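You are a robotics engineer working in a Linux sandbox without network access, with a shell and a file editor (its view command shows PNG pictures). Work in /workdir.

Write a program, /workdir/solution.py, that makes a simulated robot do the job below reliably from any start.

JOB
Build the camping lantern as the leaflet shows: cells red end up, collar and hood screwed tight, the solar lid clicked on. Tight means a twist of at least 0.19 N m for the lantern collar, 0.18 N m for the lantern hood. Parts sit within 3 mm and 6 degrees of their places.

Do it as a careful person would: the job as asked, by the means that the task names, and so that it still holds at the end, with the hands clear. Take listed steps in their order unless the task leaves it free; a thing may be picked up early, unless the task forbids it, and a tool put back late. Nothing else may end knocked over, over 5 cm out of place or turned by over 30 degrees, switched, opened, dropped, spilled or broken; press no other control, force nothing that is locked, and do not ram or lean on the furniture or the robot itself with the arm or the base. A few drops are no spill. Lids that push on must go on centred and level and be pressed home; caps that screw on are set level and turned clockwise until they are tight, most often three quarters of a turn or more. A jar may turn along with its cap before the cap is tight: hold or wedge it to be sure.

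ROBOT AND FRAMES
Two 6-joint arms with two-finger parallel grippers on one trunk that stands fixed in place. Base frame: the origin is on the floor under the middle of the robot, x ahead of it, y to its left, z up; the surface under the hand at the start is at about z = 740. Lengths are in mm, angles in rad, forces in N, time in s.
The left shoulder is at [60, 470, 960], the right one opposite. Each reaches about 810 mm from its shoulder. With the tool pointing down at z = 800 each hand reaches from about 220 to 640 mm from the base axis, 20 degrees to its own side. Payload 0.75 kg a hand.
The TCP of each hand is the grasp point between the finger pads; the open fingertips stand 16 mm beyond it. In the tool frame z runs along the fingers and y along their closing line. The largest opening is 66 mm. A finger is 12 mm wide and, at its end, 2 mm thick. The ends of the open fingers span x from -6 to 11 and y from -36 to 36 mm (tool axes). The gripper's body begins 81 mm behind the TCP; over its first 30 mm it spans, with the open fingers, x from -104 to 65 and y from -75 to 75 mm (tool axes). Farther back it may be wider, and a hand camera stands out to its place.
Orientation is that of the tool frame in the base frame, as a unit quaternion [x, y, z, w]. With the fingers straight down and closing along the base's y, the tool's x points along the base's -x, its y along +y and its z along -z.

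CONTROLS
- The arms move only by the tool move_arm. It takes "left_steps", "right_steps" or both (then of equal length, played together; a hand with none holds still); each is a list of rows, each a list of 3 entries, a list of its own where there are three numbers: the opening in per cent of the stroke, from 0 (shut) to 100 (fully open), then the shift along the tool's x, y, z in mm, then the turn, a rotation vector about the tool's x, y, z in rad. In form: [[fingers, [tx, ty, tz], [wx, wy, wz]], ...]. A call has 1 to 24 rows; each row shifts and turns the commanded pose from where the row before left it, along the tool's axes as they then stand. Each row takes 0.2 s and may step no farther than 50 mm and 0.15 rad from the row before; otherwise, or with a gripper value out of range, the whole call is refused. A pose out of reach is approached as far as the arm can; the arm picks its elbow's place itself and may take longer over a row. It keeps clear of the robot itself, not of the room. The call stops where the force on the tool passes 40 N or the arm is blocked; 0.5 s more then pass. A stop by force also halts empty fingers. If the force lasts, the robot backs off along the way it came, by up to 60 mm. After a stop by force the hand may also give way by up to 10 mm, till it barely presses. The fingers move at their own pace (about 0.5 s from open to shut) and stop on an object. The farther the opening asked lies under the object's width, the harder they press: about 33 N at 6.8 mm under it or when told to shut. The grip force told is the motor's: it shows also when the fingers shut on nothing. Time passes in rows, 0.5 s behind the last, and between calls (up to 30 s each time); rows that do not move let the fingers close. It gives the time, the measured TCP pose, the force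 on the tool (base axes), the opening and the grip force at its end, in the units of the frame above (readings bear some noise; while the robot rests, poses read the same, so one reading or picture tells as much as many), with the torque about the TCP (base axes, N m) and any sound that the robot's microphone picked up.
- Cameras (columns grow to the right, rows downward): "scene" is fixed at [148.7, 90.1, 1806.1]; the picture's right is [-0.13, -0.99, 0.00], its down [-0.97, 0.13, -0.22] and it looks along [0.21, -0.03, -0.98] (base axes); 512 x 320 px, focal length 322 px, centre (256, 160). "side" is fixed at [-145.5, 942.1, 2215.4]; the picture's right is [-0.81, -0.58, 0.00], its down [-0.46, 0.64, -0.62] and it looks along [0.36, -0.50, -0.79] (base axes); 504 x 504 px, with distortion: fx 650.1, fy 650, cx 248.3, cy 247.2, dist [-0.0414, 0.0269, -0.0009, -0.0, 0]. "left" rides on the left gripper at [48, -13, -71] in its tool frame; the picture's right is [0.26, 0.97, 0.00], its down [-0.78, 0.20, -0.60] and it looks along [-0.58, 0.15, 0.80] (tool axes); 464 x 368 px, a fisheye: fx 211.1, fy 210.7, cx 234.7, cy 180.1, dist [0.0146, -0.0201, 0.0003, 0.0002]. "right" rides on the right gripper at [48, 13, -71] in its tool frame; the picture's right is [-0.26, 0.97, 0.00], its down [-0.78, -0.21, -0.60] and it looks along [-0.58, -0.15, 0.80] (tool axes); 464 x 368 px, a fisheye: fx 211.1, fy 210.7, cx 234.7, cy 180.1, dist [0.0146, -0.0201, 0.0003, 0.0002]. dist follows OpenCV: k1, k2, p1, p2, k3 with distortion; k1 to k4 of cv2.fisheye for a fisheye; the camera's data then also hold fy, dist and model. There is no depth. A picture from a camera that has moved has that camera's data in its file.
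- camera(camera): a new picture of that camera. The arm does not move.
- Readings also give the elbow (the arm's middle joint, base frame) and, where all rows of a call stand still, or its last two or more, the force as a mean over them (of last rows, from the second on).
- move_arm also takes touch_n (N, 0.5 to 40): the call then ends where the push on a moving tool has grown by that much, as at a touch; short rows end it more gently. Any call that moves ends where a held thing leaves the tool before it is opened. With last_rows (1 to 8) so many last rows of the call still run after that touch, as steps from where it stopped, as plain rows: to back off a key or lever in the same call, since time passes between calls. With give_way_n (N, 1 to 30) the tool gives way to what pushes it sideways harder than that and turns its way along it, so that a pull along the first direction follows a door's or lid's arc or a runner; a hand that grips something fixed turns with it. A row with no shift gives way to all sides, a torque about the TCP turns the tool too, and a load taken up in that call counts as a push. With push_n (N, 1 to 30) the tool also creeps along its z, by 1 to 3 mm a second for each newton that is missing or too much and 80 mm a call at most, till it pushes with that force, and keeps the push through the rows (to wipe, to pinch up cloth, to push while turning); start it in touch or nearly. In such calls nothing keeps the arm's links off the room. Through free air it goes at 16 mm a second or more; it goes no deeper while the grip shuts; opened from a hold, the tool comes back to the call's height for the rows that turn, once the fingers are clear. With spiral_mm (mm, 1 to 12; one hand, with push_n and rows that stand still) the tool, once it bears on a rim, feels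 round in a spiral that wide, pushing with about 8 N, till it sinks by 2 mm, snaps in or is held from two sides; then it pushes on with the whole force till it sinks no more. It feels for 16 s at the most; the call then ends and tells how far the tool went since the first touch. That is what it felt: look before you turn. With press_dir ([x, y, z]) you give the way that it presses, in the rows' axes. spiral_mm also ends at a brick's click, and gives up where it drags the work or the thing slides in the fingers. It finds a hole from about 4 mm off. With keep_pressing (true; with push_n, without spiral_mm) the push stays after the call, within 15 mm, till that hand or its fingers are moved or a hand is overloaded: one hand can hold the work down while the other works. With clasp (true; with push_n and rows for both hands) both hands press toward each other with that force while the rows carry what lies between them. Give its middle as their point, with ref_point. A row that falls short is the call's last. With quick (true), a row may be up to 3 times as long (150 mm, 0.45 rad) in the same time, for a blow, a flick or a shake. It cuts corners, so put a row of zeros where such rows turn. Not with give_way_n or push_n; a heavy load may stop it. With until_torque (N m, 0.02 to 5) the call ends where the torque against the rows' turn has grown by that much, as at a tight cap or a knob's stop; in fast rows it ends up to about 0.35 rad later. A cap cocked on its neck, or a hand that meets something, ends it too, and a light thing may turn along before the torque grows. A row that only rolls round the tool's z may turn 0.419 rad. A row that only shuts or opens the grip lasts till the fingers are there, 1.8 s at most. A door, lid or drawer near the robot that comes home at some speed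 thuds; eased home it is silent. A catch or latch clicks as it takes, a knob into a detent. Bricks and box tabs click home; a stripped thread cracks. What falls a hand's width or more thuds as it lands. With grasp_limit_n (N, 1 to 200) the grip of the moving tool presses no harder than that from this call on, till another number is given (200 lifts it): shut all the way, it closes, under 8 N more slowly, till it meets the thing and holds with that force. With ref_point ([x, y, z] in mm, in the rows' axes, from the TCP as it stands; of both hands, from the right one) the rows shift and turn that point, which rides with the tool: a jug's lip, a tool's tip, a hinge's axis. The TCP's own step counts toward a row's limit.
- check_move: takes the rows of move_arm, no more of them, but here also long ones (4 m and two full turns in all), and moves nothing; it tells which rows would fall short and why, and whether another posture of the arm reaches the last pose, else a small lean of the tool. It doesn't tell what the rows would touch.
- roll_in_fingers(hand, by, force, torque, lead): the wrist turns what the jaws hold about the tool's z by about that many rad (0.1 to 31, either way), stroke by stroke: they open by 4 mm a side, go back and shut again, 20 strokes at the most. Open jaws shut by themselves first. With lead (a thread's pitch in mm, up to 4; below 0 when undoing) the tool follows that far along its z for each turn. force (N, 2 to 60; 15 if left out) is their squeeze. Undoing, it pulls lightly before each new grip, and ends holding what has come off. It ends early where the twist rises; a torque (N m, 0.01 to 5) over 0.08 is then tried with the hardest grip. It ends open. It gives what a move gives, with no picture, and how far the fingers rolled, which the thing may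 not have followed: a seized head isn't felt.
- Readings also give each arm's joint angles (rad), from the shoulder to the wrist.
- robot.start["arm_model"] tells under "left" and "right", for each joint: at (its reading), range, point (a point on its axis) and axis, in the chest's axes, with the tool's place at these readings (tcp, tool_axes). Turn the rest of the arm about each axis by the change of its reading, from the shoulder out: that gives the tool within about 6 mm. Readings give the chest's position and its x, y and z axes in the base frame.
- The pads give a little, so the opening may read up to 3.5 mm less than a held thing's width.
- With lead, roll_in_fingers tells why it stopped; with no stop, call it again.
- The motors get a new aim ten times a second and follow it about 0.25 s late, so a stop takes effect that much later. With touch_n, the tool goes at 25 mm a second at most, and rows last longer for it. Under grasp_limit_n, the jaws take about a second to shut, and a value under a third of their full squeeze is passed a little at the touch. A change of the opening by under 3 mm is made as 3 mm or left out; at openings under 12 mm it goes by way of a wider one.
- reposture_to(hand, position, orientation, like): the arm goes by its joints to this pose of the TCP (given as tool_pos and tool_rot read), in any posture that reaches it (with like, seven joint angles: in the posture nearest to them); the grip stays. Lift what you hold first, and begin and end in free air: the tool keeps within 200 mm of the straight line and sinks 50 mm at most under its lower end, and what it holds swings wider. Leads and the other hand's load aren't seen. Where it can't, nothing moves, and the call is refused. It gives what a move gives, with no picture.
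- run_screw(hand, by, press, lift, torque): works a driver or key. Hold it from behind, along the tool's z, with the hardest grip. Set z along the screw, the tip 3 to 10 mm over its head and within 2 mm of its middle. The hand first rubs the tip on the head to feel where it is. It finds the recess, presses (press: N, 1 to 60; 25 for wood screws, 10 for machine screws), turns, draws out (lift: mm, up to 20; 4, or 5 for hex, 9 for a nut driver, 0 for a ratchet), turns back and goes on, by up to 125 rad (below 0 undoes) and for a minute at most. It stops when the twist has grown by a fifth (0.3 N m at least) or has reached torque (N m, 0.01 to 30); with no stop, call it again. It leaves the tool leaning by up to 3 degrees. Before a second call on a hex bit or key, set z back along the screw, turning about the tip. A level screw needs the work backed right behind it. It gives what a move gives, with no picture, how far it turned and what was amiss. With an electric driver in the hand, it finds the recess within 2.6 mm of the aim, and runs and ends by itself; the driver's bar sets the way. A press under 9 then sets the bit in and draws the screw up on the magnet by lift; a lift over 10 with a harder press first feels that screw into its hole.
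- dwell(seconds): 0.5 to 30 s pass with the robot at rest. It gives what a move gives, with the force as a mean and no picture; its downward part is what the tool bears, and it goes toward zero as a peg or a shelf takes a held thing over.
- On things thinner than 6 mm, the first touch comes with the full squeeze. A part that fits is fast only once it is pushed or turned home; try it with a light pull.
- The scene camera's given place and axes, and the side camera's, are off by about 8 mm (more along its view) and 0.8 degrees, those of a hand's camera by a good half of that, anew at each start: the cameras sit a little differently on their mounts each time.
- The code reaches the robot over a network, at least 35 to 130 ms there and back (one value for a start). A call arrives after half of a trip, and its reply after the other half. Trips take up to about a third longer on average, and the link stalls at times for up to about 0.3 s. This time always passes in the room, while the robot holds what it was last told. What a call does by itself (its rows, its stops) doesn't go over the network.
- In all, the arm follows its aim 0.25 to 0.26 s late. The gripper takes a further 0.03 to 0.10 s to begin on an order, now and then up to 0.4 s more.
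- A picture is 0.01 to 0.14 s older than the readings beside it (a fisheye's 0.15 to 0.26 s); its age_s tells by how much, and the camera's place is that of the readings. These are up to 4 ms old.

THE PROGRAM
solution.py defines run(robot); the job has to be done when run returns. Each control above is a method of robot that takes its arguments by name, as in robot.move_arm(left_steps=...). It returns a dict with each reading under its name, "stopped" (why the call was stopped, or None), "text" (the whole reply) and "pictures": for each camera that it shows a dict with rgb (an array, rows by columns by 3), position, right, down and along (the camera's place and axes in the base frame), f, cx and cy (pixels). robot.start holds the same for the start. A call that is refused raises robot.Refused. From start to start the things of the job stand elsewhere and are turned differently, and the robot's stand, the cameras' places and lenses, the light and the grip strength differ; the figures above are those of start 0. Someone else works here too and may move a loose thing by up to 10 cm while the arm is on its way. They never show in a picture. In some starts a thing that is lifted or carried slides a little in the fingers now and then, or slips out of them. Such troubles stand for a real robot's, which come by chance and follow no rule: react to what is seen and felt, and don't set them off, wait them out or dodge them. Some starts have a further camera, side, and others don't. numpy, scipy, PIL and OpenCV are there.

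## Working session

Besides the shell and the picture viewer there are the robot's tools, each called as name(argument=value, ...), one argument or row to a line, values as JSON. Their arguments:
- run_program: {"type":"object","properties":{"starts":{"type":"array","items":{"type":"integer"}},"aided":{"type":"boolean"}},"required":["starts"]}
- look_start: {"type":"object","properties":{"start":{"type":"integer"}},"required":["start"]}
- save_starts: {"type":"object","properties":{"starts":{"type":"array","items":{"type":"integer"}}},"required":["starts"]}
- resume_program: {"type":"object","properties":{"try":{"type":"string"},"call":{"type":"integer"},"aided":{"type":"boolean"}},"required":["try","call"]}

Start 0 reads:
time_s: 0.0
left_tool_pos: [339.1, 244.2, 1050.1]
left_tool_rot: [0.001, 1.0, 0.006, -0.009]
left_ft_force: [-0.1, -0.2, 0.4]
left_moment: [0.03, -0.02, 0.02]
left_finger_gap: 66.1
left_finger_force: 0.2
left_joint angles: [0.679, 0.014, 0.0, 1.588, 0.002, 1.562, 0.675]
left_elbow: [110.0, 430.0, 1259.0]
right_tool_pos: [334.5, -111.4, 1030.7]
right_tool_rot: [-0.003, 1.0, -0.009, -0.007]
right_ft_force: [0.1, -0.1, 0.2]
right_moment: [-0.03, 0.03, 0.0]
right_finger_gap: 66.1
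right_finger_force: 0.0
right_joint angles: [0.918, 0.34, 0.0, 1.206, 0.002, 1.62, 0.909]
right_elbow: [154.9, -345.9, 1223.0]
chest position: [0.1, -0.0, 960.0]
chest axes: [[1.0, 0.0, 0.0], [0.0, 1.0, 0.0], [0.0, 0.0, 1.0]]
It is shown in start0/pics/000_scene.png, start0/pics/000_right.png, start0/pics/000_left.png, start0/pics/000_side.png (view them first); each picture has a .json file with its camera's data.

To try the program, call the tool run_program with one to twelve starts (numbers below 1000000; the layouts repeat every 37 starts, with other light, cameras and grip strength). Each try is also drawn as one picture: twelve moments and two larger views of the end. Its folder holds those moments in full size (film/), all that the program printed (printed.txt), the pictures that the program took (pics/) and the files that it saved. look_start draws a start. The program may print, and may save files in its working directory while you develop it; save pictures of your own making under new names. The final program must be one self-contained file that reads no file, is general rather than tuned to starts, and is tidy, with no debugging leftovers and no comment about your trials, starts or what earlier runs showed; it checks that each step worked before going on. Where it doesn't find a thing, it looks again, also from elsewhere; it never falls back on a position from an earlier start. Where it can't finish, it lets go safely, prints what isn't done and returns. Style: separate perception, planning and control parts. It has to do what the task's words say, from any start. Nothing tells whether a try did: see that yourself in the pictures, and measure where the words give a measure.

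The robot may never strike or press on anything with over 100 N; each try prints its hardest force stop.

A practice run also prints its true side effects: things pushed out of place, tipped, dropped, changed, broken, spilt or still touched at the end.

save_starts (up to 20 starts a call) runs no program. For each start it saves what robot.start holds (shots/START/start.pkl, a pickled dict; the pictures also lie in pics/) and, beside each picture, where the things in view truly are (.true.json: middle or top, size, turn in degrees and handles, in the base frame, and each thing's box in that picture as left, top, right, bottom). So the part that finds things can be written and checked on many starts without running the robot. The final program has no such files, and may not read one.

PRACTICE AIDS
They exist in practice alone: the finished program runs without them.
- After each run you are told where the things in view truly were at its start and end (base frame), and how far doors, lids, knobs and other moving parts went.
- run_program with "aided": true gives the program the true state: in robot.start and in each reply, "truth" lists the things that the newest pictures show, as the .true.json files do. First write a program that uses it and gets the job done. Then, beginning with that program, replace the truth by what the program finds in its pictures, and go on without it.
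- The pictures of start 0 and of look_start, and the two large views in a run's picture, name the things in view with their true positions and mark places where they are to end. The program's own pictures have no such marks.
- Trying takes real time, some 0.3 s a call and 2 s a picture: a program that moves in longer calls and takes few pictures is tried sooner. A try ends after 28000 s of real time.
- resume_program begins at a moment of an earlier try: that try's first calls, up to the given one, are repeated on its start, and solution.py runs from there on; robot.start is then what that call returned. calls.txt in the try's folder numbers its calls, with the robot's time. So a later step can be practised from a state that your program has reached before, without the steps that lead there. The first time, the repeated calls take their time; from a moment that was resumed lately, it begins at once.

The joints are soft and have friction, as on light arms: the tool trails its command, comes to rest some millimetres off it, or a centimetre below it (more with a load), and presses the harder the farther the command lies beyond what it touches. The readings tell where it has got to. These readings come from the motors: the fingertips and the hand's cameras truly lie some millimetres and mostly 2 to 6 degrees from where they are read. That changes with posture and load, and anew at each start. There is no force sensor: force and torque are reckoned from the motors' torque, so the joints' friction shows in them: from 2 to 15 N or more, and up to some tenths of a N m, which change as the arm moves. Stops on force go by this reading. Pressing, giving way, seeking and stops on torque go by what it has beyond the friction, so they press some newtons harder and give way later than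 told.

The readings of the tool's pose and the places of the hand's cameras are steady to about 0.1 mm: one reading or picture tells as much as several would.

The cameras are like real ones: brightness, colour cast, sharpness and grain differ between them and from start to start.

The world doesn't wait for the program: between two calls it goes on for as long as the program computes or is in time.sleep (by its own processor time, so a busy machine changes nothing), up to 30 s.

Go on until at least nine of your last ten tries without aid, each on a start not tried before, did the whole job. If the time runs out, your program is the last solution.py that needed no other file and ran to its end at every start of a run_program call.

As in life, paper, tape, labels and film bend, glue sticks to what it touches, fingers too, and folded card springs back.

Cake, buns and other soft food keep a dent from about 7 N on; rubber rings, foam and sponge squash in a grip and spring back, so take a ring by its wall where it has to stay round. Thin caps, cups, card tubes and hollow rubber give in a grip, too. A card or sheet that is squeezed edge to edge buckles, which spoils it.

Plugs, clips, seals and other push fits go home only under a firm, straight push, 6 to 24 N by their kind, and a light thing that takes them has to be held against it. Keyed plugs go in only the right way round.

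```bash
cd /workdir && ls -laR . | head -50 && for f in start0/pics/*.json; do echo $f; cat $f; echo; done; nproc; free -g; python3 -c "import cv2, scipy, numpy; print(cv2.__version__, scipy.__version__, numpy.__version__)"; pip list 2>/dev/null
```

```text
.:
total 16
drwxr-xr-x  4 agent agent 4096 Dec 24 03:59 .
drwxr-xr-x 22 root  root  4096 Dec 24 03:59 ..
drwxr-xr-x  2 agent agent 4096 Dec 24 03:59 pics
drwxr-xr-x  3 agent agent 4096 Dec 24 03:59 start0

./pics:
total 8
drwxr-xr-x 2 agent agent 4096 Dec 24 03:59 .
drwxr-xr-x 4 agent agent 4096 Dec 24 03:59 ..

./start0:
total 12
drwxr-xr-x 3 agent agent 4096 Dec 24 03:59 .
drwxr-xr-x 4 agent agent 4096 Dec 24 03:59 ..
drwxr-xr-x 2 agent agent 4096 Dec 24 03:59 pics

./start0/pics:
total 1048
drwxr-xr-x 2 agent agent   4096 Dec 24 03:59 .
drwxr-xr-x 3 agent agent   4096 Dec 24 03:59 ..
-rw-r--r-- 1 agent agent    271 Jan  1  1970 000_left.json
-rw-r--r-- 1 agent agent 237800 Jan  1  1970 000_left.png
-rw-r--r-- 1 agent agent    272 Jan  1  1970 000_right.json
-rw-r--r-- 1 agent agent 213300 Jan  1  1970 000_right.png
-rw-r--r-- 1 agent agent    194 Jan  1  1970 000_scene.json
-rw-r--r-- 1 agent agent 253733 Jan  1  1970 000_scene.png
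-rw-r--r-- 1 agent agent    275 Jan  1  1970 000_side.json
-rw-r--r-- 1 agent agent 335745 Jan  1  1970 000_side.png
start0/pics/000_left.json
{"position": [292.9, 230.9, 1121.6], "right": [-0.2528, 0.9674, 0.0175], "down": [0.7866, 0.195, 0.5859], "along": [0.5634, 0.1618, -0.8102], "f": 211.1, "cx": 234.7, "cy": 180.1, "fy": 210.7, "dist": [0.0146, -0.0201, 0.0003, 0.0002], "model": "fisheye", "age_s": 0.186}
start0/pics/000_right.json
{"position": [285.9, -98.0, 1101.1], "right": [0.2503, 0.968, -0.0203], "down": [0.785, -0.1907, 0.5893], "along": [0.5666, -0.1635, -0.8076], "f": 211.1, "cx": 234.7, "cy": 180.1, "fy": 210.7, "dist": [0.0146, -0.0201, 0.0003, 0.0002], "model": "fisheye", "age_s": 0.176}
start0/pics/000_scene.json
{"position": [148.7, 90.1, 1806.1], "right": [-0.1306, -0.9914, 0.0], "down": [-0.968, 0.1275, -0.2162], "along": [0.2143, -0.0282, -0.9764], "f": 322.4, "cx": 256.0, "cy": 160.0, "age_s": 0.07}
start0/pics/000_side.json
{"position": [-145.5, 942.1, 2215.4], "right": [-0.8126, -0.5828, 0.0], "down": [-0.4581, 0.6388, -0.6181], "along": [0.3602, -0.5023, -0.7861], "f": 650.1, "cx": 248.3, "cy": 247.2, "fy": 650.0, "dist": [-0.0414, 0.0269, -0.0009, -0.0, 0], "model": "radial", "age_s": 0.081}
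2
               total        used        free      shared  buff/cache   available
Mem:               3           0           3           0           0           3
Swap:              0           0           0
4.12.0 1.16.1 2.3.5
```

View /workdir/start0/pics/000_scene.png

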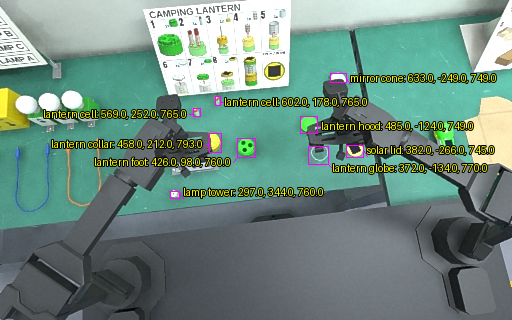

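View /workdir/start0/pics/000_right.png

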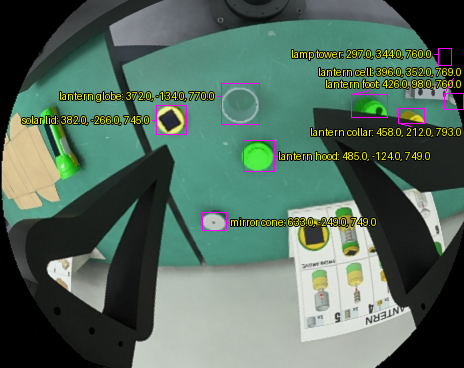

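View /workdir/start0/pics/000_left.png

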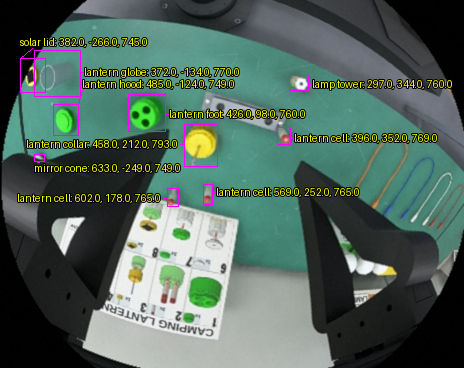

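View /workdir/start0/pics/000_side.png

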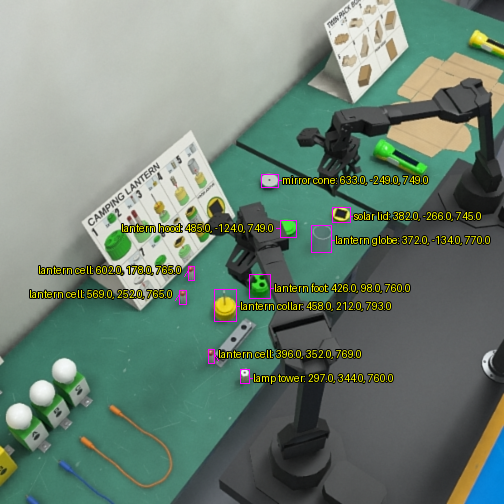

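save_starts(
  starts=[0,1,2,3,4,5,6,7,8,9,10,11,12,13,14,15,16,17,18,19],
)

```text
shots/0: start.pkl, pics/000_scene.true.json, pics/000_right.true.json, pics/000_left.true.json, pics/000_side.true.json
shots/1: start.pkl, pics/000_scene.true.json, pics/000_right.true.json, pics/000_left.true.json, pics/000_side.true.json
shots/2: start.pkl, pics/000_scene.true.json, pics/000_right.true.json, pics/000_left.true.json, pics/000_side.true.json
shots/3: start.pkl, pics/000_scene.true.json, pics/000_right.true.json, pics/000_left.true.json, pics/000_side.true.json
shots/4: start.pkl, pics/000_scene.true.json, pics/000_right.true.json, pics/000_left.true.json, pics/000_side.true.json
shots/5: start.pkl, pics/000_scene.true.json, pics/000_right.true.json, pics/000_left.true.json, pics/000_side.true.json
shots/6: start.pkl, pics/000_scene.true.json, pics/000_right.true.json, pics/000_left.true.json, pics/000_side.true.json
shots/7: start.pkl, pics/000_scene.true.json, pics/000_right.true.json, pics/000_left.true.json, pics/000_side.true.json
shots/8: start.pkl, pics/000_scene.true.json, pics/000_right.true.json, pics/000_left.true.json, pics/000_side.true.json
shots/9: start.pkl, pics/000_scene.true.json, pics/000_right.true.json, pics/000_left.true.json, pics/000_side.true.json
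shots/10: start.pkl, pics/000_scene.true.json, pics/000_right.true.json, pics/000_left.true.json, pics/000_side.true.json
shots/11: start.pkl, pics/000_scene.true.json, pics/000_right.true.json, pics/000_left.true.json, pics/000_side.true.json
shots/12: start.pkl, pics/000_scene.true.json, pics/000_right.true.json, pics/000_left.true.json, pics/000_side.true.json
shots/13: start.pkl, pics/000_scene.true.json, pics/000_right.true.json, pics/000_left.true.json, pics/000_side.true.json
shots/14: start.pkl, pics/000_scene.true.json, pics/000_right.true.json, pics/000_left.true.json, pics/000_side.true.json
shots/15: start.pkl, pics/000_scene.true.json, pics/000_right.true.json, pics/000_left.true.json, pics/000_side.true.json
shots/16: start.pkl, pics/000_scene.true.json, pics/000_right.true.json, pics/000_left.true.json, pics/000_side.true.json
shots/17: start.pkl, pics/000_scene.true.json, pics/000_right.true.json, pics/000_left.true.json, pics/000_side.true.json
shots/18: start.pkl, pics/000_scene.true.json, pics/000_right.true.json, pics/000_left.true.json, pics/000_side.true.json
shots/19: start.pkl, pics/000_scene.true.json, pics/000_right.true.json, pics/000_left.true.json, pics/000_side.true.json
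```

```bash
cd /workdir && ls shots/0 shots/0/pics && cat shots/0/pics/000_side.true.json && python3 -c "
import pickle
d=pickle.load(open('shots/0/start.pkl','rb'))
for k,v in d.items():
    if k!='pictures': print(k,':',v)
for k,v in d['pictures'].items(): print(k,{a:(b if a!='rgb' else b.shape) for a,b in v.items()})
"
```

```text
shots/0:
pics
start.pkl

shots/0/pics:
000_left.json
000_left.png
000_left.true.json
000_right.json
000_right.png
000_right.true.json
000_scene.json
000_scene.png
000_scene.true.json
000_side.json
000_side.png
000_side.true.json
{"time_s": 0.0, "things": [{"name": "lantern foot", "centre": [426.0, 98.0, 760.0], "size": [58.0, 58.0, 40.0], "yaw": 64.0, "tilt": 0, "foot_top_z": [740.0, 780.0], "box": [249, 274, 270, 298]}, {"name": "lantern cell", "centre": [396.0, 352.0, 769.0], "size": [14.0, 14.0, 50.0], "yaw": -61.0, "tilt": 0, "foot_top_z": [744.0, 794.0], "box": [208, 349, 214, 363]}, {"name": "lantern cell", "centre": [602.0, 178.0, 765.0], "size": [14.0, 14.0, 50.0], "yaw": -147.0, "tilt": 0, "foot_top_z": [740.0, 790.0], "box": [188, 266, 194, 280]}, {"name": "lantern cell", "centre": [569.0, 252.0, 765.0], "size": [14.0, 14.0, 50.0], "yaw": 102.0, "tilt": 0, "foot_top_z": [740.0, 790.0], "box": [179, 290, 186, 304]}, {"name": "lamp tower", "centre": [297.0, 344.0, 760.0], "size": [18.0, 21.0, 40.0], "yaw": -165.0, "tilt": 0, "foot_top_z": [740.0, 780.0], "box": [240, 369, 249, 383]}, {"name": "lantern globe", "centre": [372.0, -134.0, 770.0], "size": [54.0, 53.0, 60.0], "yaw": -122.0, "tilt": 0, "foot_top_z": [740.0, 800.0], "box": [311, 225, 331, 252]}, {"name": "mirror cone", "centre": [633.0, -249.0, 749.0], "size": [55.0, 52.0, 18.0], "yaw": 179.0, "tilt": 0, "foot_top_z": [740.0, 758.0], "box": [261, 174, 278, 187]}, {"name":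 "lantern collar", "centre": [458.0, 212.0, 793.0], "size": [58.0, 58.0, 106.0], "yaw": -109.0, "tilt": 0, "foot_top_z": [740.0, 846.0], "box": [214, 289, 236, 321]}, {"name": "lantern hood", "centre": [485.0, -124.0, 749.0], "size": [58.0, 58.0, 18.0], "yaw": 18.0, "tilt": 0, "foot_top_z": [740.0, 758.0], "box": [280, 220, 296, 237]}, {"name": "solar lid", "centre": [382.0, -266.0, 745.0], "size": [53.0, 53.0, 10.0], "yaw": 106.0, "tilt": 0, "foot_top_z": [740.0, 750.0], "box": [332, 207, 350, 222]}]}stopped : None
text : time_s: 0.0
left_tool_pos: [339.1, 244.2, 1050.1]
left_tool_rot: [0.001, 1.0, 0.006, -0.009]
left_ft_force: [-0.1, -0.2, 0.4]
left_moment: [0.03, -0.02, 0.02]
left_finger_gap: 66.1
left_finger_force: 0.2
left_joint angles: [0.679, 0.014, 0.0, 1.588, 0.002, 1.562, 0.675]
left_elbow: [110.0, 430.0, 1259.0]
right_tool_pos: [334.5, -111.4, 1030.7]
right_tool_rot: [-0.003, 1.0, -0.009, -0.007]
right_ft_force: [0.1, -0.1, 0.2]
right_moment: [-0.03, 0.03, 0.0]
right_finger_gap: 66.1
right_finger_force: 0.0
right_joint angles: [0.918, 0.34, 0.0, 1.206, 0.002, 1.62, 0.909]
right_elbow: [154.9, -345.9, 1223.0]
chest position: [0.1, -0.0, 960.0]
chest axes: [[1.0, 0.0, 0.0], [0.0, 1.0, 0.0], [0.0, 0.0, 1.0]]
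time_s : 0.0
left_tool_pos : [339.1, 244.2, 1050.1]
left_tool_rot : [0.001, 1.0, 0.006, -0.009]
left_ft_force : [-0.1, -0.2, 0.4]
left_moment : [0.03, -0.02, 0.02]
left_finger_gap : 66.1
left_finger_force : 0.2
left_joint angles : [0.679, 0.014, 0.0, 1.588, 0.002, 1.562, 0.675]
left_elbow : [110.0, 430.0, 1259.0]
right_tool_pos : [334.5, -111.4, 1030.7]
right_tool_rot : [-0.003, 1.0, -0.009, -0.007]
right_ft_force : [0.1, -0.1, 0.2]
right_moment : [-0.03, 0.03, 0.0]
right_finger_gap : 66.1
right_finger_force : 0.0
right_joint angles : [0.918, 0.34, 0.0, 1.206, 0.002, 1.62, 0.909]
right_elbow : [154.9, -345.9, 1223.0]
chest position : [0.1, -0.0, 960.0]
chest axes : [[1.0, 0.0, 0.0], [0.0, 1.0, 0.0], [0.0, 0.0, 1.0]]
arm_model : {'left': {'at': [0.67893, 0.01379, 0.0, 1.58808, 0.00192, 1.56242, 0.67579], 'range': [[-3.05433, 3.05433], [-1.81514, 1.22173], [0.0, 0.0], [0.03491, 3.10669], [-3.05433, 3.05433], [-1.8326, 2.19911], [-3.05433, 3.05433]], 'point': [[60.0, 470.0, -48.0], [60.0, 470.0, 0.0], [60.0, 470.0, 0.0], [109.5, 430.0, 299.2], [265.1, 304.5, 293.0], [342.9, 241.7, 289.9], [340.9, 243.0, 185.2]], 'axis': [[0.0, 0.0, -1.0], [0.628, 0.7782, 0.0], [0.0, 0.0, 0.0], [0.628, 0.7782, 0.0], [-0.7778, 0.6277, 0.0309], [0.6279, 0.7783, -0.0019], [0.0187, -0.0126, 0.9997]], 'slides': [False, False, False, False, False, False, False], 'tcp': [339.2, 244.2, 90.2], 'tool_axes': [[-0.9998, 0.0022, 0.0179], [0.0024, 0.9999, 0.0126], [-0.0179, 0.0126, -0.9998]]}, 'right': {'at': [0.91735, 0.33982, 0.0, 1.20585, 0.0014, 1.61949, 0.90984], 'range': [[-3.05433, 3.05433], [-1.81514, 1.22173], [0.0, 0.0], [0.03491, 3.10669], [-3.05433, 3.05433], [-1.8326, 2.19911], [-3.05433, 3.05433]], 'point': [[60.0, -470.0, -48.1], [60.0, -470.0, 0.0], [60.0, -470.0, 0.0], [154.9, -346.0, 263.0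], [276.5, -187.3, 268.0], [337.3, -107.9, 270.5], [335.6, -109.8, 165.8]], 'axis': [[0.0, 0.0, 1.0], [-0.794, 0.6079, 0.0], [0.0, 0.0, 0.0], [-0.794, 0.6079, 0.0], [0.6078, 0.7937, 0.0251], [-0.794, 0.6079, 0.0013], [-0.0154, -0.0179, -0.9997]], 'slides': [False, False, False, False, False, False, False], 'tcp': [334.3, -111.5, 70.8], 'tool_axes': [[-0.9999, -0.0066, 0.0147], [-0.0069, 0.9998, -0.0178], [-0.0146, -0.0179, -0.9997]]}}
scene {'position': array([ 148.7,   90.1, 1806.1]), 'right': array([-0.1306, -0.9914,  0.    ]), 'down': array([-0.968 ,  0.1275, -0.2162]), 'along': array([ 0.2143, -0.0282, -0.9764]), 'f': 322.4, 'cx': 256.0, 'cy': 160.0, 'age_s': 0.07, 'rgb': (320, 512, 3)}
right {'position': array([ 285.9,  -98. , 1101.1]), 'right': array([ 0.2503,  0.968 , -0.0203]), 'down': array([ 0.785 , -0.1907,  0.5893]), 'along': array([ 0.5666, -0.1635, -0.8076]), 'f': 211.1, 'cx': 234.7, 'cy': 180.1, 'fy': 210.7, 'dist': array([ 0.0146, -0.0201,  0.0003,  0.0002]), 'model': 'fisheye', 'age_s': 0.176, 'rgb': (368, 464, 3)}
left {'position': array([ 292.9,  230.9, 1121.6]), 'right': array([-0.2528,  0.9674,  0.0175]), 'down': array([0.7866, 0.195 , 0.5859]), 'along': array([ 0.5634,  0.1618, -0.8102]), 'f': 211.1, 'cx': 234.7, 'cy': 180.1, 'fy': 210.7, 'dist': array([ 0.0146, -0.0201,  0.0003,  0.0002]), 'model': 'fisheye', 'age_s': 0.186, 'rgb': (368, 464, 3)}
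side {'position': array([-145.5,  942.1, 2215.4]), 'right': array([-0.8126, -0.5828,  0.    ]), 'down': array([-0.4581,  0.6388, -0.6181]), 'along': array([ 0.3602, -0.5023, -0.7861]), 'f': 650.1, 'cx': 248.3, 'cy': 247.2, 'fy': 650.0, 'dist': array([-0.0414,  0.0269, -0.0009, -0.    ,  0.    ]), 'model': 'radial', 'age_s': 0.081, 'rgb': (504, 504, 3)}
```

save_starts(
  starts=[20,21,22,23,24,25,26,27,28,29,30,31,32,33,34,35,36],
)

```text
shots/20: start.pkl, pics/000_scene.true.json, pics/000_right.true.json, pics/000_left.true.json, pics/000_side.true.json
shots/21: start.pkl, pics/000_scene.true.json, pics/000_right.true.json, pics/000_left.true.json, pics/000_side.true.json
shots/22: start.pkl, pics/000_scene.true.json, pics/000_right.true.json, pics/000_left.true.json, pics/000_side.true.json
shots/23: start.pkl, pics/000_scene.true.json, pics/000_right.true.json, pics/000_left.true.json, pics/000_side.true.json
shots/24: start.pkl, pics/000_scene.true.json, pics/000_right.true.json, pics/000_left.true.json, pics/000_side.true.json
shots/25: start.pkl, pics/000_scene.true.json, pics/000_right.true.json, pics/000_left.true.json, pics/000_side.true.json
shots/26: start.pkl, pics/000_scene.true.json, pics/000_right.true.json, pics/000_left.true.json, pics/000_side.true.json
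shots/27: start.pkl, pics/000_scene.true.json, pics/000_right.true.json, pics/000_left.true.json, pics/000_side.true.json
shots/28: start.pkl, pics/000_scene.true.json, pics/000_right.true.json, pics/000_left.true.json, pics/000_side.true.json
shots/29: start.pkl, pics/000_scene.true.json, pics/000_right.true.json, pics/000_left.true.json, pics/000_side.true.json
shots/30: start.pkl, pics/000_scene.true.json, pics/000_right.true.json, pics/000_left.true.json, pics/000_side.true.json
shots/31: start.pkl, pics/000_scene.true.json, pics/000_right.true.json, pics/000_left.true.json, pics/000_side.true.json
shots/32: start.pkl, pics/000_scene.true.json, pics/000_right.true.json, pics/000_left.true.json, pics/000_side.true.json
shots/33: start.pkl, pics/000_scene.true.json, pics/000_right.true.json, pics/000_left.true.json, pics/000_side.true.json
shots/34: start.pkl, pics/000_scene.true.json, pics/000_right.true.json, pics/000_left.true.json, pics/000_side.true.json
shots/35: start.pkl, pics/000_scene.true.json, pics/000_right.true.json, pics/000_left.true.json, pics/000_side.true.json
shots/36: start.pkl, pics/000_scene.true.json, pics/000_right.true.json, pics/000_left.true.json, pics/000_side.true.json
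```

```bash
cd /workdir && mkdir -p tools && cat > tools/lay.py <<'E'
import json,glob,pickle,numpy as np
def truth(s):
    th={}
    for f in glob.glob(f'/workdir/shots/{s}/pics/*.true.json'):
        for t in json.load(open(f))['things']:
            th[(t['name'],tuple(t['centre']))]=t
    return list(th.values())
if __name__=='__main__':
  for s in range(37):
    d=pickle.load(open(f'/workdir/shots/{s}/start.pkl','rb'))
    T=sorted(truth(s),key=lambda t:t['name'])
    print(s,list(d['pictures'])[3:], ' '.join(f"{t['name'].split()[-1][:4]}({t['centre'][0]:.0f},{t['centre'][1]:.0f},{t['foot_top_z'][0]-740:.0f}{',T%d'%t['tilt'] if t['tilt'] else ''})" for t in T))
  sz={}
  for s in range(37):
    for t in truth(s): sz.setdefault(t['name'],set()).add(tuple(t['size']))
  print(sz)
E
python3 tools/lay.py
```

```text
0 ['side'] towe(297,344,0) cell(396,352,4) cell(602,178,0) cell(569,252,0) coll(458,212,0) foot(426,98,0) glob(372,-134,0) hood(485,-124,0) cone(633,-249,0) lid(382,-266,0)
1 ['side'] towe(586,91,0) cell(289,288,0) cell(567,276,0) cell(383,230,4) coll(314,205,0) foot(500,-6,0) glob(447,140,0) hood(409,-126,0) cone(406,-217,0) lid(333,37,0)
2 ['side'] towe(484,173,0) cell(476,419,0) cell(492,346,0) cell(569,-88,0) coll(595,91,0) foot(443,63,0) glob(383,-116,0) hood(494,-15,0) cone(649,-260,0) lid(368,-209,0)
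3 ['side'] towe(438,137,0) cell(360,183,0) cell(436,181,0) cell(496,114,0) coll(517,180,0) foot(500,390,0) glob(461,21,0) hood(497,-267,0) cone(553,-108,0) lid(613,51,0)
4 ['side'] towe(335,196,0) cell(497,214,0) cell(499,16,0) cell(512,-18,0) coll(502,-184,0) foot(410,-19,0) glob(409,-137,0) hood(593,-195,0) leaf(782,-171,0) cone(489,-358,0) lid(371,-306,0)
5 ['side'] towe(464,163,0) cell(294,346,0) cell(440,277,0) cell(535,164,0) coll(508,296,0) foot(382,-12,0) glob(496,-42,0) hood(401,-204,0) cone(386,-93,0) lid(503,-149,0)
6 ['side'] towe(467,393,0) cell(619,351,0) cell(383,251,0) cell(335,342,0) coll(354,171,0) foot(497,117,0) glob(584,47,0) hood(448,-34,0) cone(565,-137,0) plug(551,596,-1,T90) lid(478,-160,0)
7 ['side'] towe(569,255,0) cell(307,411,0) cell(383,325,4) cell(456,226,0) coll(465,368,0) foot(377,99,0) glob(364,-147,0) hood(503,167,0) leaf(740,194,0) cone(431,-46,0) plug(501,646,-1,T90) lid(526,47,0)
8 ['side'] towe(355,44,0) cell(368,314,0) cell(433,325,4) cell(557,-35,0) coll(454,-21,0) foot(547,-109,0) glob(546,261,0) hood(390,-136,0) cone(352,-38,0) lid(544,46,0)
9 ['side'] towe(523,10,0) cell(435,353,0) cell(395,-15,0) cell(463,-41,0) coll(391,-79,0) foot(316,93,0) glob(299,-41,0) hood(543,-213,0) leaf(729,25,0) cone(445,-176,0) lid(384,-296,0)
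10 ['side'] towe(499,265,0) cell(550,351,0) cell(556,289,0) cell(551,169,0) coll(565,-4,0) foot(463,91,0) glob(446,-42,0) hood(350,-93,0) cone(488,-177,0) lid(605,-164,0)
11 ['side'] towe(467,109,0) cell(548,270,0) cell(383,275,4) cell(540,115,0) coll(507,190,0) foot(286,219,0) glob(551,8,0) hood(372,-63,0) cone(325,-222,0) lid(320,72,0)
12 ['side'] towe(411,469,0) cell(460,366,0) cell(299,383,0) cell(354,71,0) coll(427,162,0) foot(363,-190,0) glob(440,-104,0) hood(434,-18,0) leaf(645,83,0) cone(317,-39,0) lid(497,-208,0)
13 ['side'] towe(505,-15,0) cell(296,70,0) cell(355,-26,0) cell(422,-135,0) coll(535,-253,0) foot(474,86,0) glob(496,-145,0) hood(297,-332,0) leaf(728,-276,0) cone(481,-414,0) plug(501,296,-1,T90) lid(325,-516,0)
14 ['side'] towe(287,293,0) cell(443,230,0) cell(475,99,0) cell(512,19,0) coll(448,-170,0) foot(476,-42,0) glob(432,-325,0) hood(386,-39,0) cone(636,-278,0) lid(310,-167,0)
15 ['side'] towe(565,134,0) cell(473,349,0) cell(524,231,0) cell(468,172,0) coll(476,66,0) foot(363,83,0) glob(543,-73,0) hood(459,-155,0) leaf(724,89,0) cone(320,-223,0) lid(315,-86,0)
16 ['side'] towe(443,245,0) cell(477,373,0) cell(445,413,0) cell(532,106,0) coll(417,104,0) foot(645,-200,0) glob(475,-104,0) hood(304,-38,0) leaf(704,99,0) cone(482,-261,0) lid(374,-177,0)
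17 ['side'] towe(449,374,0) cell(404,455,0) cell(515,144,0) cell(474,128,0) coll(543,218,0) foot(402,57,0) glob(510,-140,0) hood(504,31,0) leaf(732,66,0) cone(376,-43,0) lid(339,-172,0)
18 ['side'] towe(388,63,0) cell(386,282,0) cell(335,111,0) cell(477,71,0) coll(316,-88,0) foot(307,31,0) glob(440,-128,0) hood(553,-167,0) cone(527,-9,0) lid(311,-321,0)
19 ['side'] towe(344,-50,0) cell(297,186,0) cell(355,155,0) cell(384,38,0) coll(565,110,0) foot(536,-9,0) glob(626,-250,0) hood(489,-122,0) leaf(724,24,0) cone(314,-233,0) plug(501,496,-1,T90) lid(321,-365,0)
20 ['side'] towe(379,93,0) cell(571,401,0) cell(460,290,0) cell(483,97,0) coll(506,168,0) foot(360,288,0) glob(560,309,0) hood(418,-180,0) cone(554,-143,0) plug(551,646,-1,T90) lid(591,76,0)
21 ['side'] towe(377,-15,0) cell(422,316,0) cell(510,241,0) cell(356,104,0) coll(334,-89,0) foot(464,-104,0) glob(504,38,0) hood(562,-63,0) leaf(721,-102,0) cone(387,-186,0) lid(476,-361,0)
22 ['side'] towe(487,42,0) cell(300,180,0) cell(428,82,0) cell(363,24,0) coll(395,-165,0) foot(484,-148,0) glob(479,-274,0) hood(480,-37,0) leaf(713,63,0) cone(310,-172,0) plug(501,496,-1,T90) lid(334,-331,0)
23 ['side'] towe(545,288,0) cell(473,384,0) cell(483,275,4) cell(528,155,0) coll(509,33,0) foot(417,65,0) glob(620,-8,0) hood(589,-185,0) cone(665,168,0) plug(601,596,-1,T90) lid(453,-62,0)
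24 ['side'] towe(454,160,0) cell(263,143,0) cell(306,-34,0) cell(387,-56,0) coll(430,-346,0) foot(454,0,0) glob(426,-465,0) hood(477,-163,0) leaf(689,-128,0) cone(330,-153,0) plug(451,346,-1,T90) lid(307,-425,0)
25 ['side'] towe(570,163,0) cell(332,208,0) cell(383,275,4) cell(403,50,0) coll(503,112,0) foot(472,200,0) glob(383,-122,0) hood(339,129,0) cone(456,-256,0) lid(453,-15,0)
26 ['side'] towe(505,214,0) cell(599,227,0) cell(433,125,4) cell(423,8,0) coll(493,-112,0) foot(613,97,0) glob(439,-409,0) hood(490,-199,0) cone(360,-198,0) lid(394,-304,0)
27 ['side'] towe(432,228,0) cell(486,277,0) cell(516,204,0) cell(587,114,0) coll(420,128,0) foot(311,-111,0) glob(529,52,0) hood(514,-80,0) cone(356,9,0) lid(349,-234,0)
28 ['side'] towe(345,206,0) cell(290,416,0) cell(292,227,0) cell(383,280,4) coll(489,269,0) foot(436,-84,0) glob(563,88,0) hood(644,-219,0) leaf(716,69,0) cone(442,44,0) lid(396,-218,0)
29 ['side'] towe(511,54,0) cell(407,388,0) cell(383,275,4) cell(311,165,0) coll(334,-6,0) foot(444,30,0) glob(416,-172,0) hood(313,87,0) cone(569,-218,0) lid(335,-260,0)
30 ['side'] towe(384,49,0) cell(414,306,0) cell(383,175,4) cell(393,-38,0) coll(477,-60,0) foot(458,62,0) glob(454,-300,0) hood(422,-206,0) cone(575,-260,0) lid(327,-206,0)
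31 ['side'] towe(415,117,0) cell(387,335,-3,T90) cell(569,189,0) cell(452,113,0) coll(566,11,0) foot(426,43,0) glob(380,-253,0) hood(455,-95,0) cone(367,-156,0) lid(617,-280,0)
32 ['side'] torc(390,-615,-15,T85) towe(354,-24,0) cell(334,209,0) cell(496,196,0) cell(449,114,0) coll(438,-78,0) foot(413,-213,0) glob(577,147,0) hood(509,-220,0) cone(602,-224,0) lid(472,32,0)
33 ['side'] towe(331,34,0) cell(571,148,0) cell(326,127,0) cell(348,-40,0) coll(431,-193,0) foot(457,-58,0) glob(316,-143,0) hood(311,-235,0) cone(541,-161,0) lid(549,-475,0)
34 ['side'] towe(606,145,0) cell(478,315,0) cell(485,98,4) cell(599,-13,0) coll(603,55,0) foot(463,-149,0) glob(420,-14,0) hood(559,-247,0) cone(586,-119,0) lid(595,-376,0)
35 ['side'] towe(426,100,0) cell(664,411,0) cell(312,238,0) cell(473,80,0) coll(335,127,0) foot(499,167,0) glob(544,22,0) hood(376,22,0) leaf(713,81,0) cone(466,-73,0) plug(501,646,-1,T90) lid(378,-79,0)
36 ['side'] towe(588,251,0) cell(392,392,0) cell(487,259,0) cell(520,227,0) coll(389,12,0) foot(528,51,0) glob(564,149,0) hood(429,-145,0) cone(499,-50,0) lid(595,-56,0)
{'lantern foot': {(58.0, 58.0, 40.0)}, 'lantern cell': {(14.0, 14.0, 50.0)}, 'lamp tower': {(18.0, 21.0, 40.0)}, 'lantern globe': {(54.0, 53.0, 60.0)}, 'mirror cone': {(55.0, 52.0, 18.0)}, 'lantern collar': {(58.0, 58.0, 106.0)}, 'lantern hood': {(58.0, 58.0, 18.0)}, 'solar lid': {(53.0, 53.0, 10.0)}, 'lantern leaflet': {(420.0, 193.0, 265.0)}, 'orange plug': {(12.0, 12.0, 48.0)}, 'green solar torch': {(60.0, 60.0, 171.0)}}
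```

```bash
cd /workdir && python3 -c "
from PIL import Image
W=Image.new('RGB',(512*3,320*4))
for s in range(12):
    W.paste(Image.open(f'shots/{s}/pics/000_scene.png'),(512*(s%3),320*(s//3)))
W.save('pics/m.png')
"
```

```text
(no output)
```

View /workdir/pics/m.png

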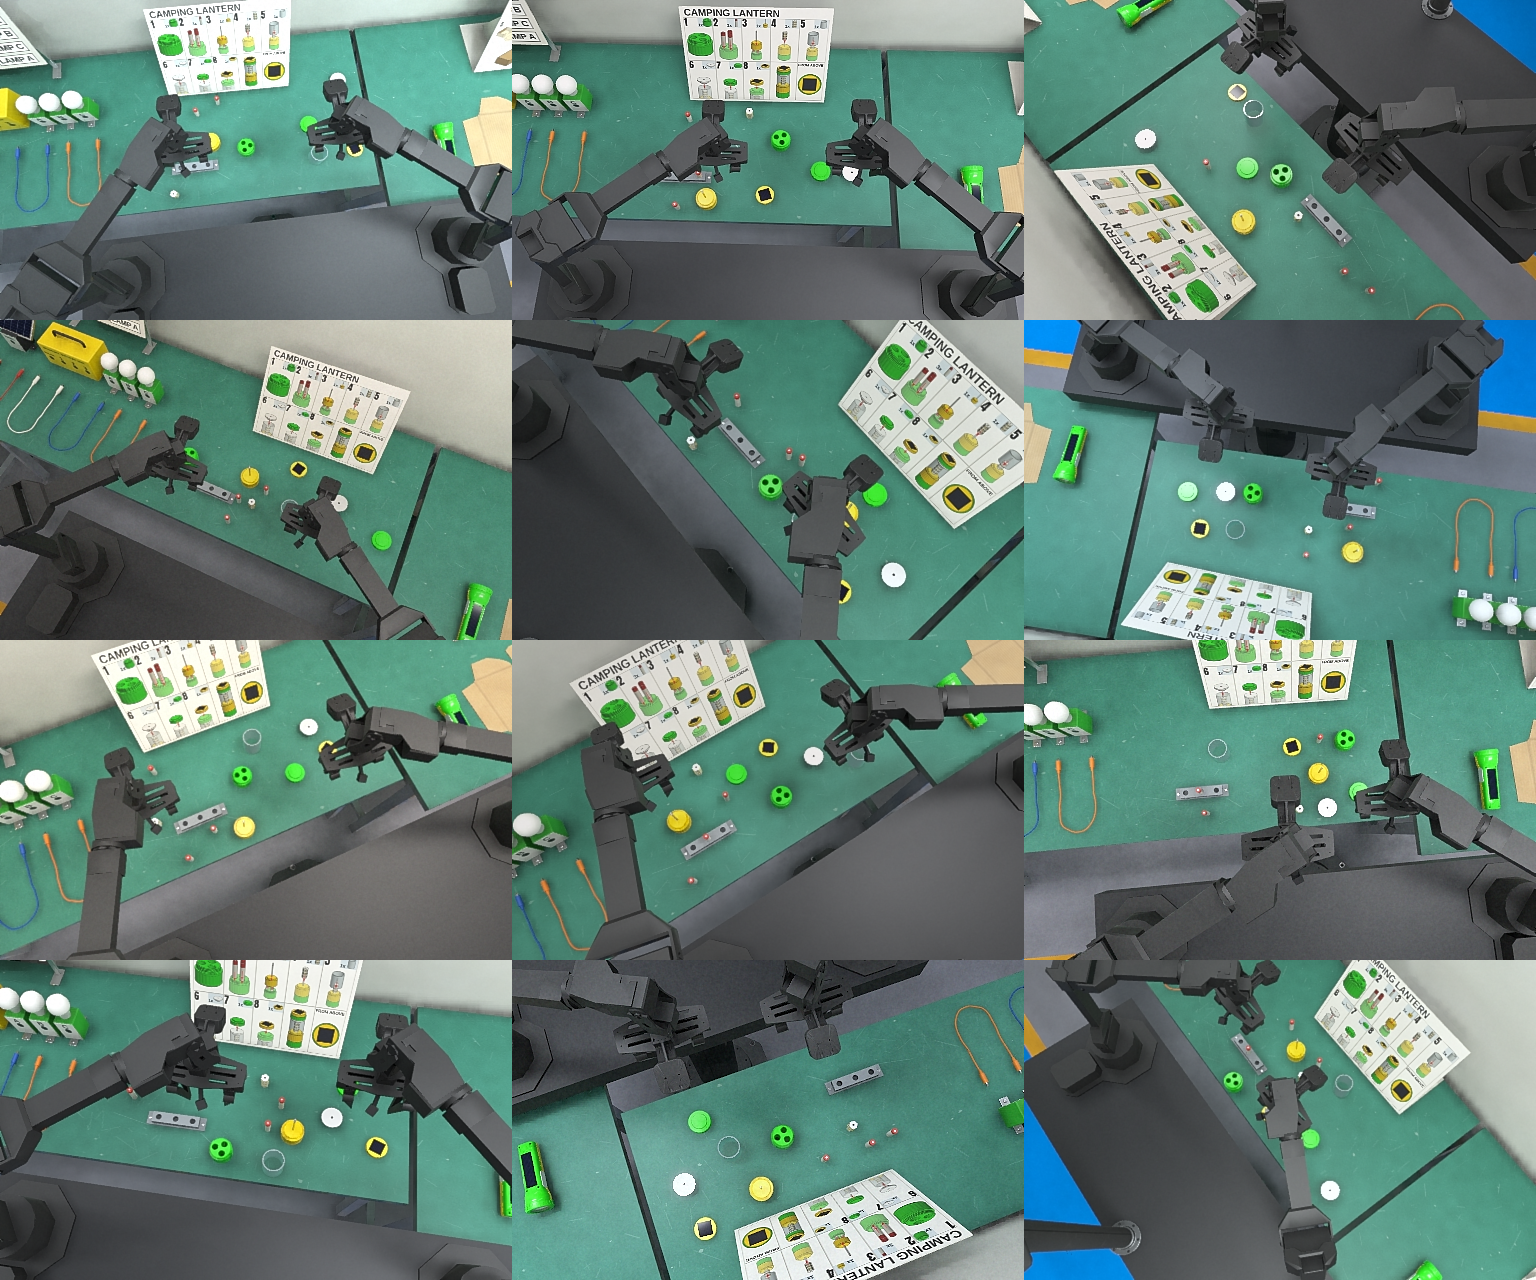

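```bash
cd /workdir && cat > solution.py <<'E'
import numpy as np, pickle
from scipy.spatial.transform import Rotation as Rot
LOG=[]
class Arm:
    def __init__(s,robot,side):
        s.r=robot; s.side=side; s.last=robot.start
        s.p,s.R=s.pose()
    def pose(s):
        return np.array(s.last[s.side+'_tool_pos'],float),Rot.from_quat(s.last[s.side+'_tool_rot']).as_matrix()
    def goto(s,p,R,g=100,step=30,**kw):
        p=np.array(p,float)
        w=Rot.from_matrix(s.R.T@R).as_rotvec()
        n=int(max(1,np.ceil(np.linalg.norm(p-s.p)/step),np.ceil(np.linalg.norm(w)/0.12)))
        rows=[];Rc=s.R
        for i in range(n):
            rows.append([g,(Rc.T@(p-s.p)/n).tolist(),(w/n).tolist()])
            Rc=Rc@Rot.from_rotvec(w/n).as_matrix()
        for i in range(0,n,24):
            s.last=s.r.move_arm(**{s.side+'_steps':rows[i:i+24]},**kw)
        s.p,s.R=p,R
        pm,Rm=s.pose()
        print(s.side,'goto',p,'err',(pm-p).round(1),np.degrees(Rot.from_matrix(Rm@R.T).as_rotvec()).round(2),s.last['stopped'],s.last[s.side+'_ft_force'],list(s.last['pictures']),s.last['time_s'])
    def pic(s,tag):
        o=s.r.camera(camera=s.side); LOG.append((tag,o)); return o
def down(yaw=0,pitch=0):
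    return Rot.from_euler('z',yaw,degrees=True).as_matrix()@Rot.from_euler('y',-pitch,degrees=True).as_matrix()@np.diag([-1.,1,-1])
def run(robot):
    print(robot.start.get('truth'))
    L=Arm(robot,'left');R=Arm(robot,'right')
    L.goto([450,200,1050],down(0,30)); print(L.last['text'])
    L.goto([600,230,980],down(0,80)); o=L.pic('leaf1'); print(o['text'], o.keys())
    L.goto([620,250,950],down(0,90)); L.pic('leaf2')
    L.goto([620,150,950],down(0,90)); L.pic('leaf3')
    L.goto([620,50,950],down(0,90)); L.pic('leaf4')
    L.goto([450,200,1050],down(0,30))
    L.goto([426,98,900],down(-30,0)); L.pic('foot1')
    L.goto([426,98,820],down(-30,0)); L.pic('foot2')
    L.goto([426,98,900],down(-30,0))
    L.goto([458,212,900],down(-30,0)); L.pic('collar1')
    L.goto([297,344,900],down(-30,0))
    L.goto([297,344,820],down(-30,0)); L.pic('tower')
    L.goto([396,352,835],down(-30,0)); L.pic('cell')
    L.goto([340,244,1050],down(0,0))
    R.goto([372,-134,850],down(30,0)); R.pic('globe')
    R.goto([485,-124,850],down(30,0))
    R.goto([485,-124,800],down(30,0)); R.pic('hood')
    R.goto([633,-249,800],down(30,0)); R.pic('cone')
    R.goto([382,-266,795],down(30,0)); R.pic('lid')
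    R.goto([382,-266,1000],down(30,0))
    pickle.dump(LOG,open('log.pkl','wb'))
E
```

```text
(no output)
```

run_program(
  starts=[0],
  aided=true,
)

```text
start 0: the program ran to its end; ended at 36 s after 33 calls; force stops 0; side effects: none; picture: runs/003_start0/film.png
truly, at the start (base frame, mm): lantern foot middle [426.0, 98.0, 760.0], turned 64.0 degrees; lantern cell middle [396.0, 352.0, 769.0], turned -61.0 degrees; lantern cell middle [602.0, 178.0, 765.0], turned -147.0 degrees; lantern cell middle [569.0, 252.0, 765.0], turned 102.0 degrees; lamp tower middle [297.0, 344.0, 760.0], turned -165.0 degrees; lantern globe middle [372.0, -134.0, 770.0], turned -122.0 degrees; mirror cone middle [633.0, -249.0, 749.0], turned 179.0 degrees; lantern collar middle [458.0, 212.0, 793.0], turned -109.0 degrees; lantern hood middle [485.0, -124.0, 749.0], turned 18.0 degrees; solar lid middle [382.0, -266.0, 745.0], turned 106.0 degrees
truly, at the end (base frame, mm): lantern foot middle [426.0, 98.0, 760.0], turned 64.0 degrees; lantern cell middle [396.0, 352.0, 769.0], turned -61.0 degrees; lantern cell middle [602.0, 178.0, 765.0], turned -147.0 degrees; lantern cell middle [569.0, 252.0, 765.0], turned 102.0 degrees; lamp tower middle [297.0, 344.0, 760.0], turned -165.0 degrees; lantern globe middle [372.0, -134.0, 770.0], turned -122.0 degrees; mirror cone middle [633.0, -249.0, 749.0], turned 179.0 degrees; lantern collar middle [458.0, 212.0, 793.0], turned -109.0 degrees; lantern hood middle [485.0, -124.0, 749.0], turned 18.0 degrees; solar lid middle [382.0, -266.0, 745.0], turned 106.0 degrees; green solar torch middle [340.0, -565.0, 764.0], turned -90.0 degrees
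truly, parts that move: torch box lid flap turns from 90 (shut) to 0 (open) degrees: -0 at the start, -0 to -0 on the way, -0 at the end
44, 0.126, 0.0, 1.538, -0.377, 1.117, 0.845]
left_elbow: [131.1, 404.2, 1250.0]
right_tool_pos: [334.3, -111.7, 1030.8]
right_tool_rot: [-0.003, 1.0, -0.009, -0.008]
right_ft_force: [-0.3, -0.2, 0.8]
right_moment: [0.0, 0.02, 0.0]
right_finger_gap: 66.1
right_finger_force: 0.2
right_joint angles: [0.918, 0.34, 0.0, 1.206, 0.002, 1.621, 0.909]
right_elbow: [154.9, -345.9, 1223.0]
left joints allow a turn about the tool's z of: [3.84, -2.094]
chest position: [0.1, -0.0, 960.0]
chest axes: [[1.0, 0.0, 0.0], [0.0, 1.0, 0.0], [0.0, 0.0, 1.0]]
left goto [600. 230. 980.] err [-2.3  0.5 -2.3] [-0.25  0.87 -0.06] None [-2.5, 1.8, 1.1] [] 3.8
taken dict_keys(['stopped', 'text', 'taken', 'truth', 'pictures'])
left goto [620. 250. 950.] err [-2.4 -0.6 -1.4] [-0.16  0.81  0.  ] None [-2.3, 1.5, 0.6] [] 5.0
left goto [620. 150. 950.] err [ 0.3  0.6 -0.9] [-0.    0.16 -0.16] None [-3.5, 2.7, 1.1] [] 6.5
left goto [620.  50. 950.] err [-0.1  1.8 -3. ] [ 0.24  0.16 -0.08] None [-4.4, 5.2, 1.7] [] 8.1
left goto [ 450.  200. 1050.] err [ 0.3 -1.9 -6.7] [ 0.39  0.34 -0.13] None [2.3, -1.8, -0.2] [] 10.6
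left goto [426.  98. 900.] err [-0.5  4.6  1.4] [ 0.3  -0.2   0.57] None [-4.1, 4.2, -0.6] [] 12.6
left goto [426.  98. 820.] err [2.6 0.3 5.6] [-0.4  -0.61  0.2 ] None [0.6, -0.4, 2.3] [] 14.0
left goto [426.  98. 900.] err [ -1.1   4.7 -15.2] [1.32 0.95 0.31] None [-0.2, 0.6, -2.1] [] 15.3
left goto [458. 212. 900.] err [ 1.1 -0.5 -6. ] [0.57 0.8  0.2 ] None [4.7, -3.4, -0.1] [] 16.7
left goto [297. 344. 900.] err [ 0.9 -3.2  0.5] [ 0.03  0.11 -0.27] None [2.2, -3.0, -0.4] [] 18.9
left goto [297. 344. 820.] err [ 3.5 -4.9  6.3] [-0.54 -0.69 -0.27] None [0.4, -2.0, 1.8] [] 20.1
left goto [396. 352. 835.] err [-2.6 -2.6  1.9] [-0.08  0.14 -0.13] None [-3.4, 1.8, 0.8] [] 21.6
left goto [ 340.  244. 1050.] err [-0.7  2.8 -8.1] [ 0.69  1.15 -0.34] None [-0.3, 0.5, -1.9] [] 24.2
right goto [ 372. -134.  850.] err [1.5 3.4 7.2] [ 0.62 -0.55 -0.09] None [0.5, -0.6, 0.7] [] 26.2
right goto [ 485. -124.  850.] err [-3.6 -0.5  1.8] [ 0.08  0.14 -0.09] None [-4.9, -3.8, -0.8] [] 27.8
right goto [ 485. -124.  800.] err [1.  3.1 8.1] [ 0.51 -0.58  0.02] None [-0.4, 1.6, 0.3] [] 28.9
right goto [ 633. -249.  800.] err [-8.  20.2 54.1] [ 2.38 -4.47 -0.17] None [-23.7, -9.7, 6.9] [] 31.1
right goto [ 382. -266.  795.] err [-14.1  16.2  -4.2] [0.16 0.28 0.38] None [2.6, 1.7, -3.0] [] 33.6
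right goto [ 382. -266. 1000.] err [-21.   13.3  -9.8] [-0.24  0.89  0.38] None [0.3, 0.7, -2.1] [] 35.8
```

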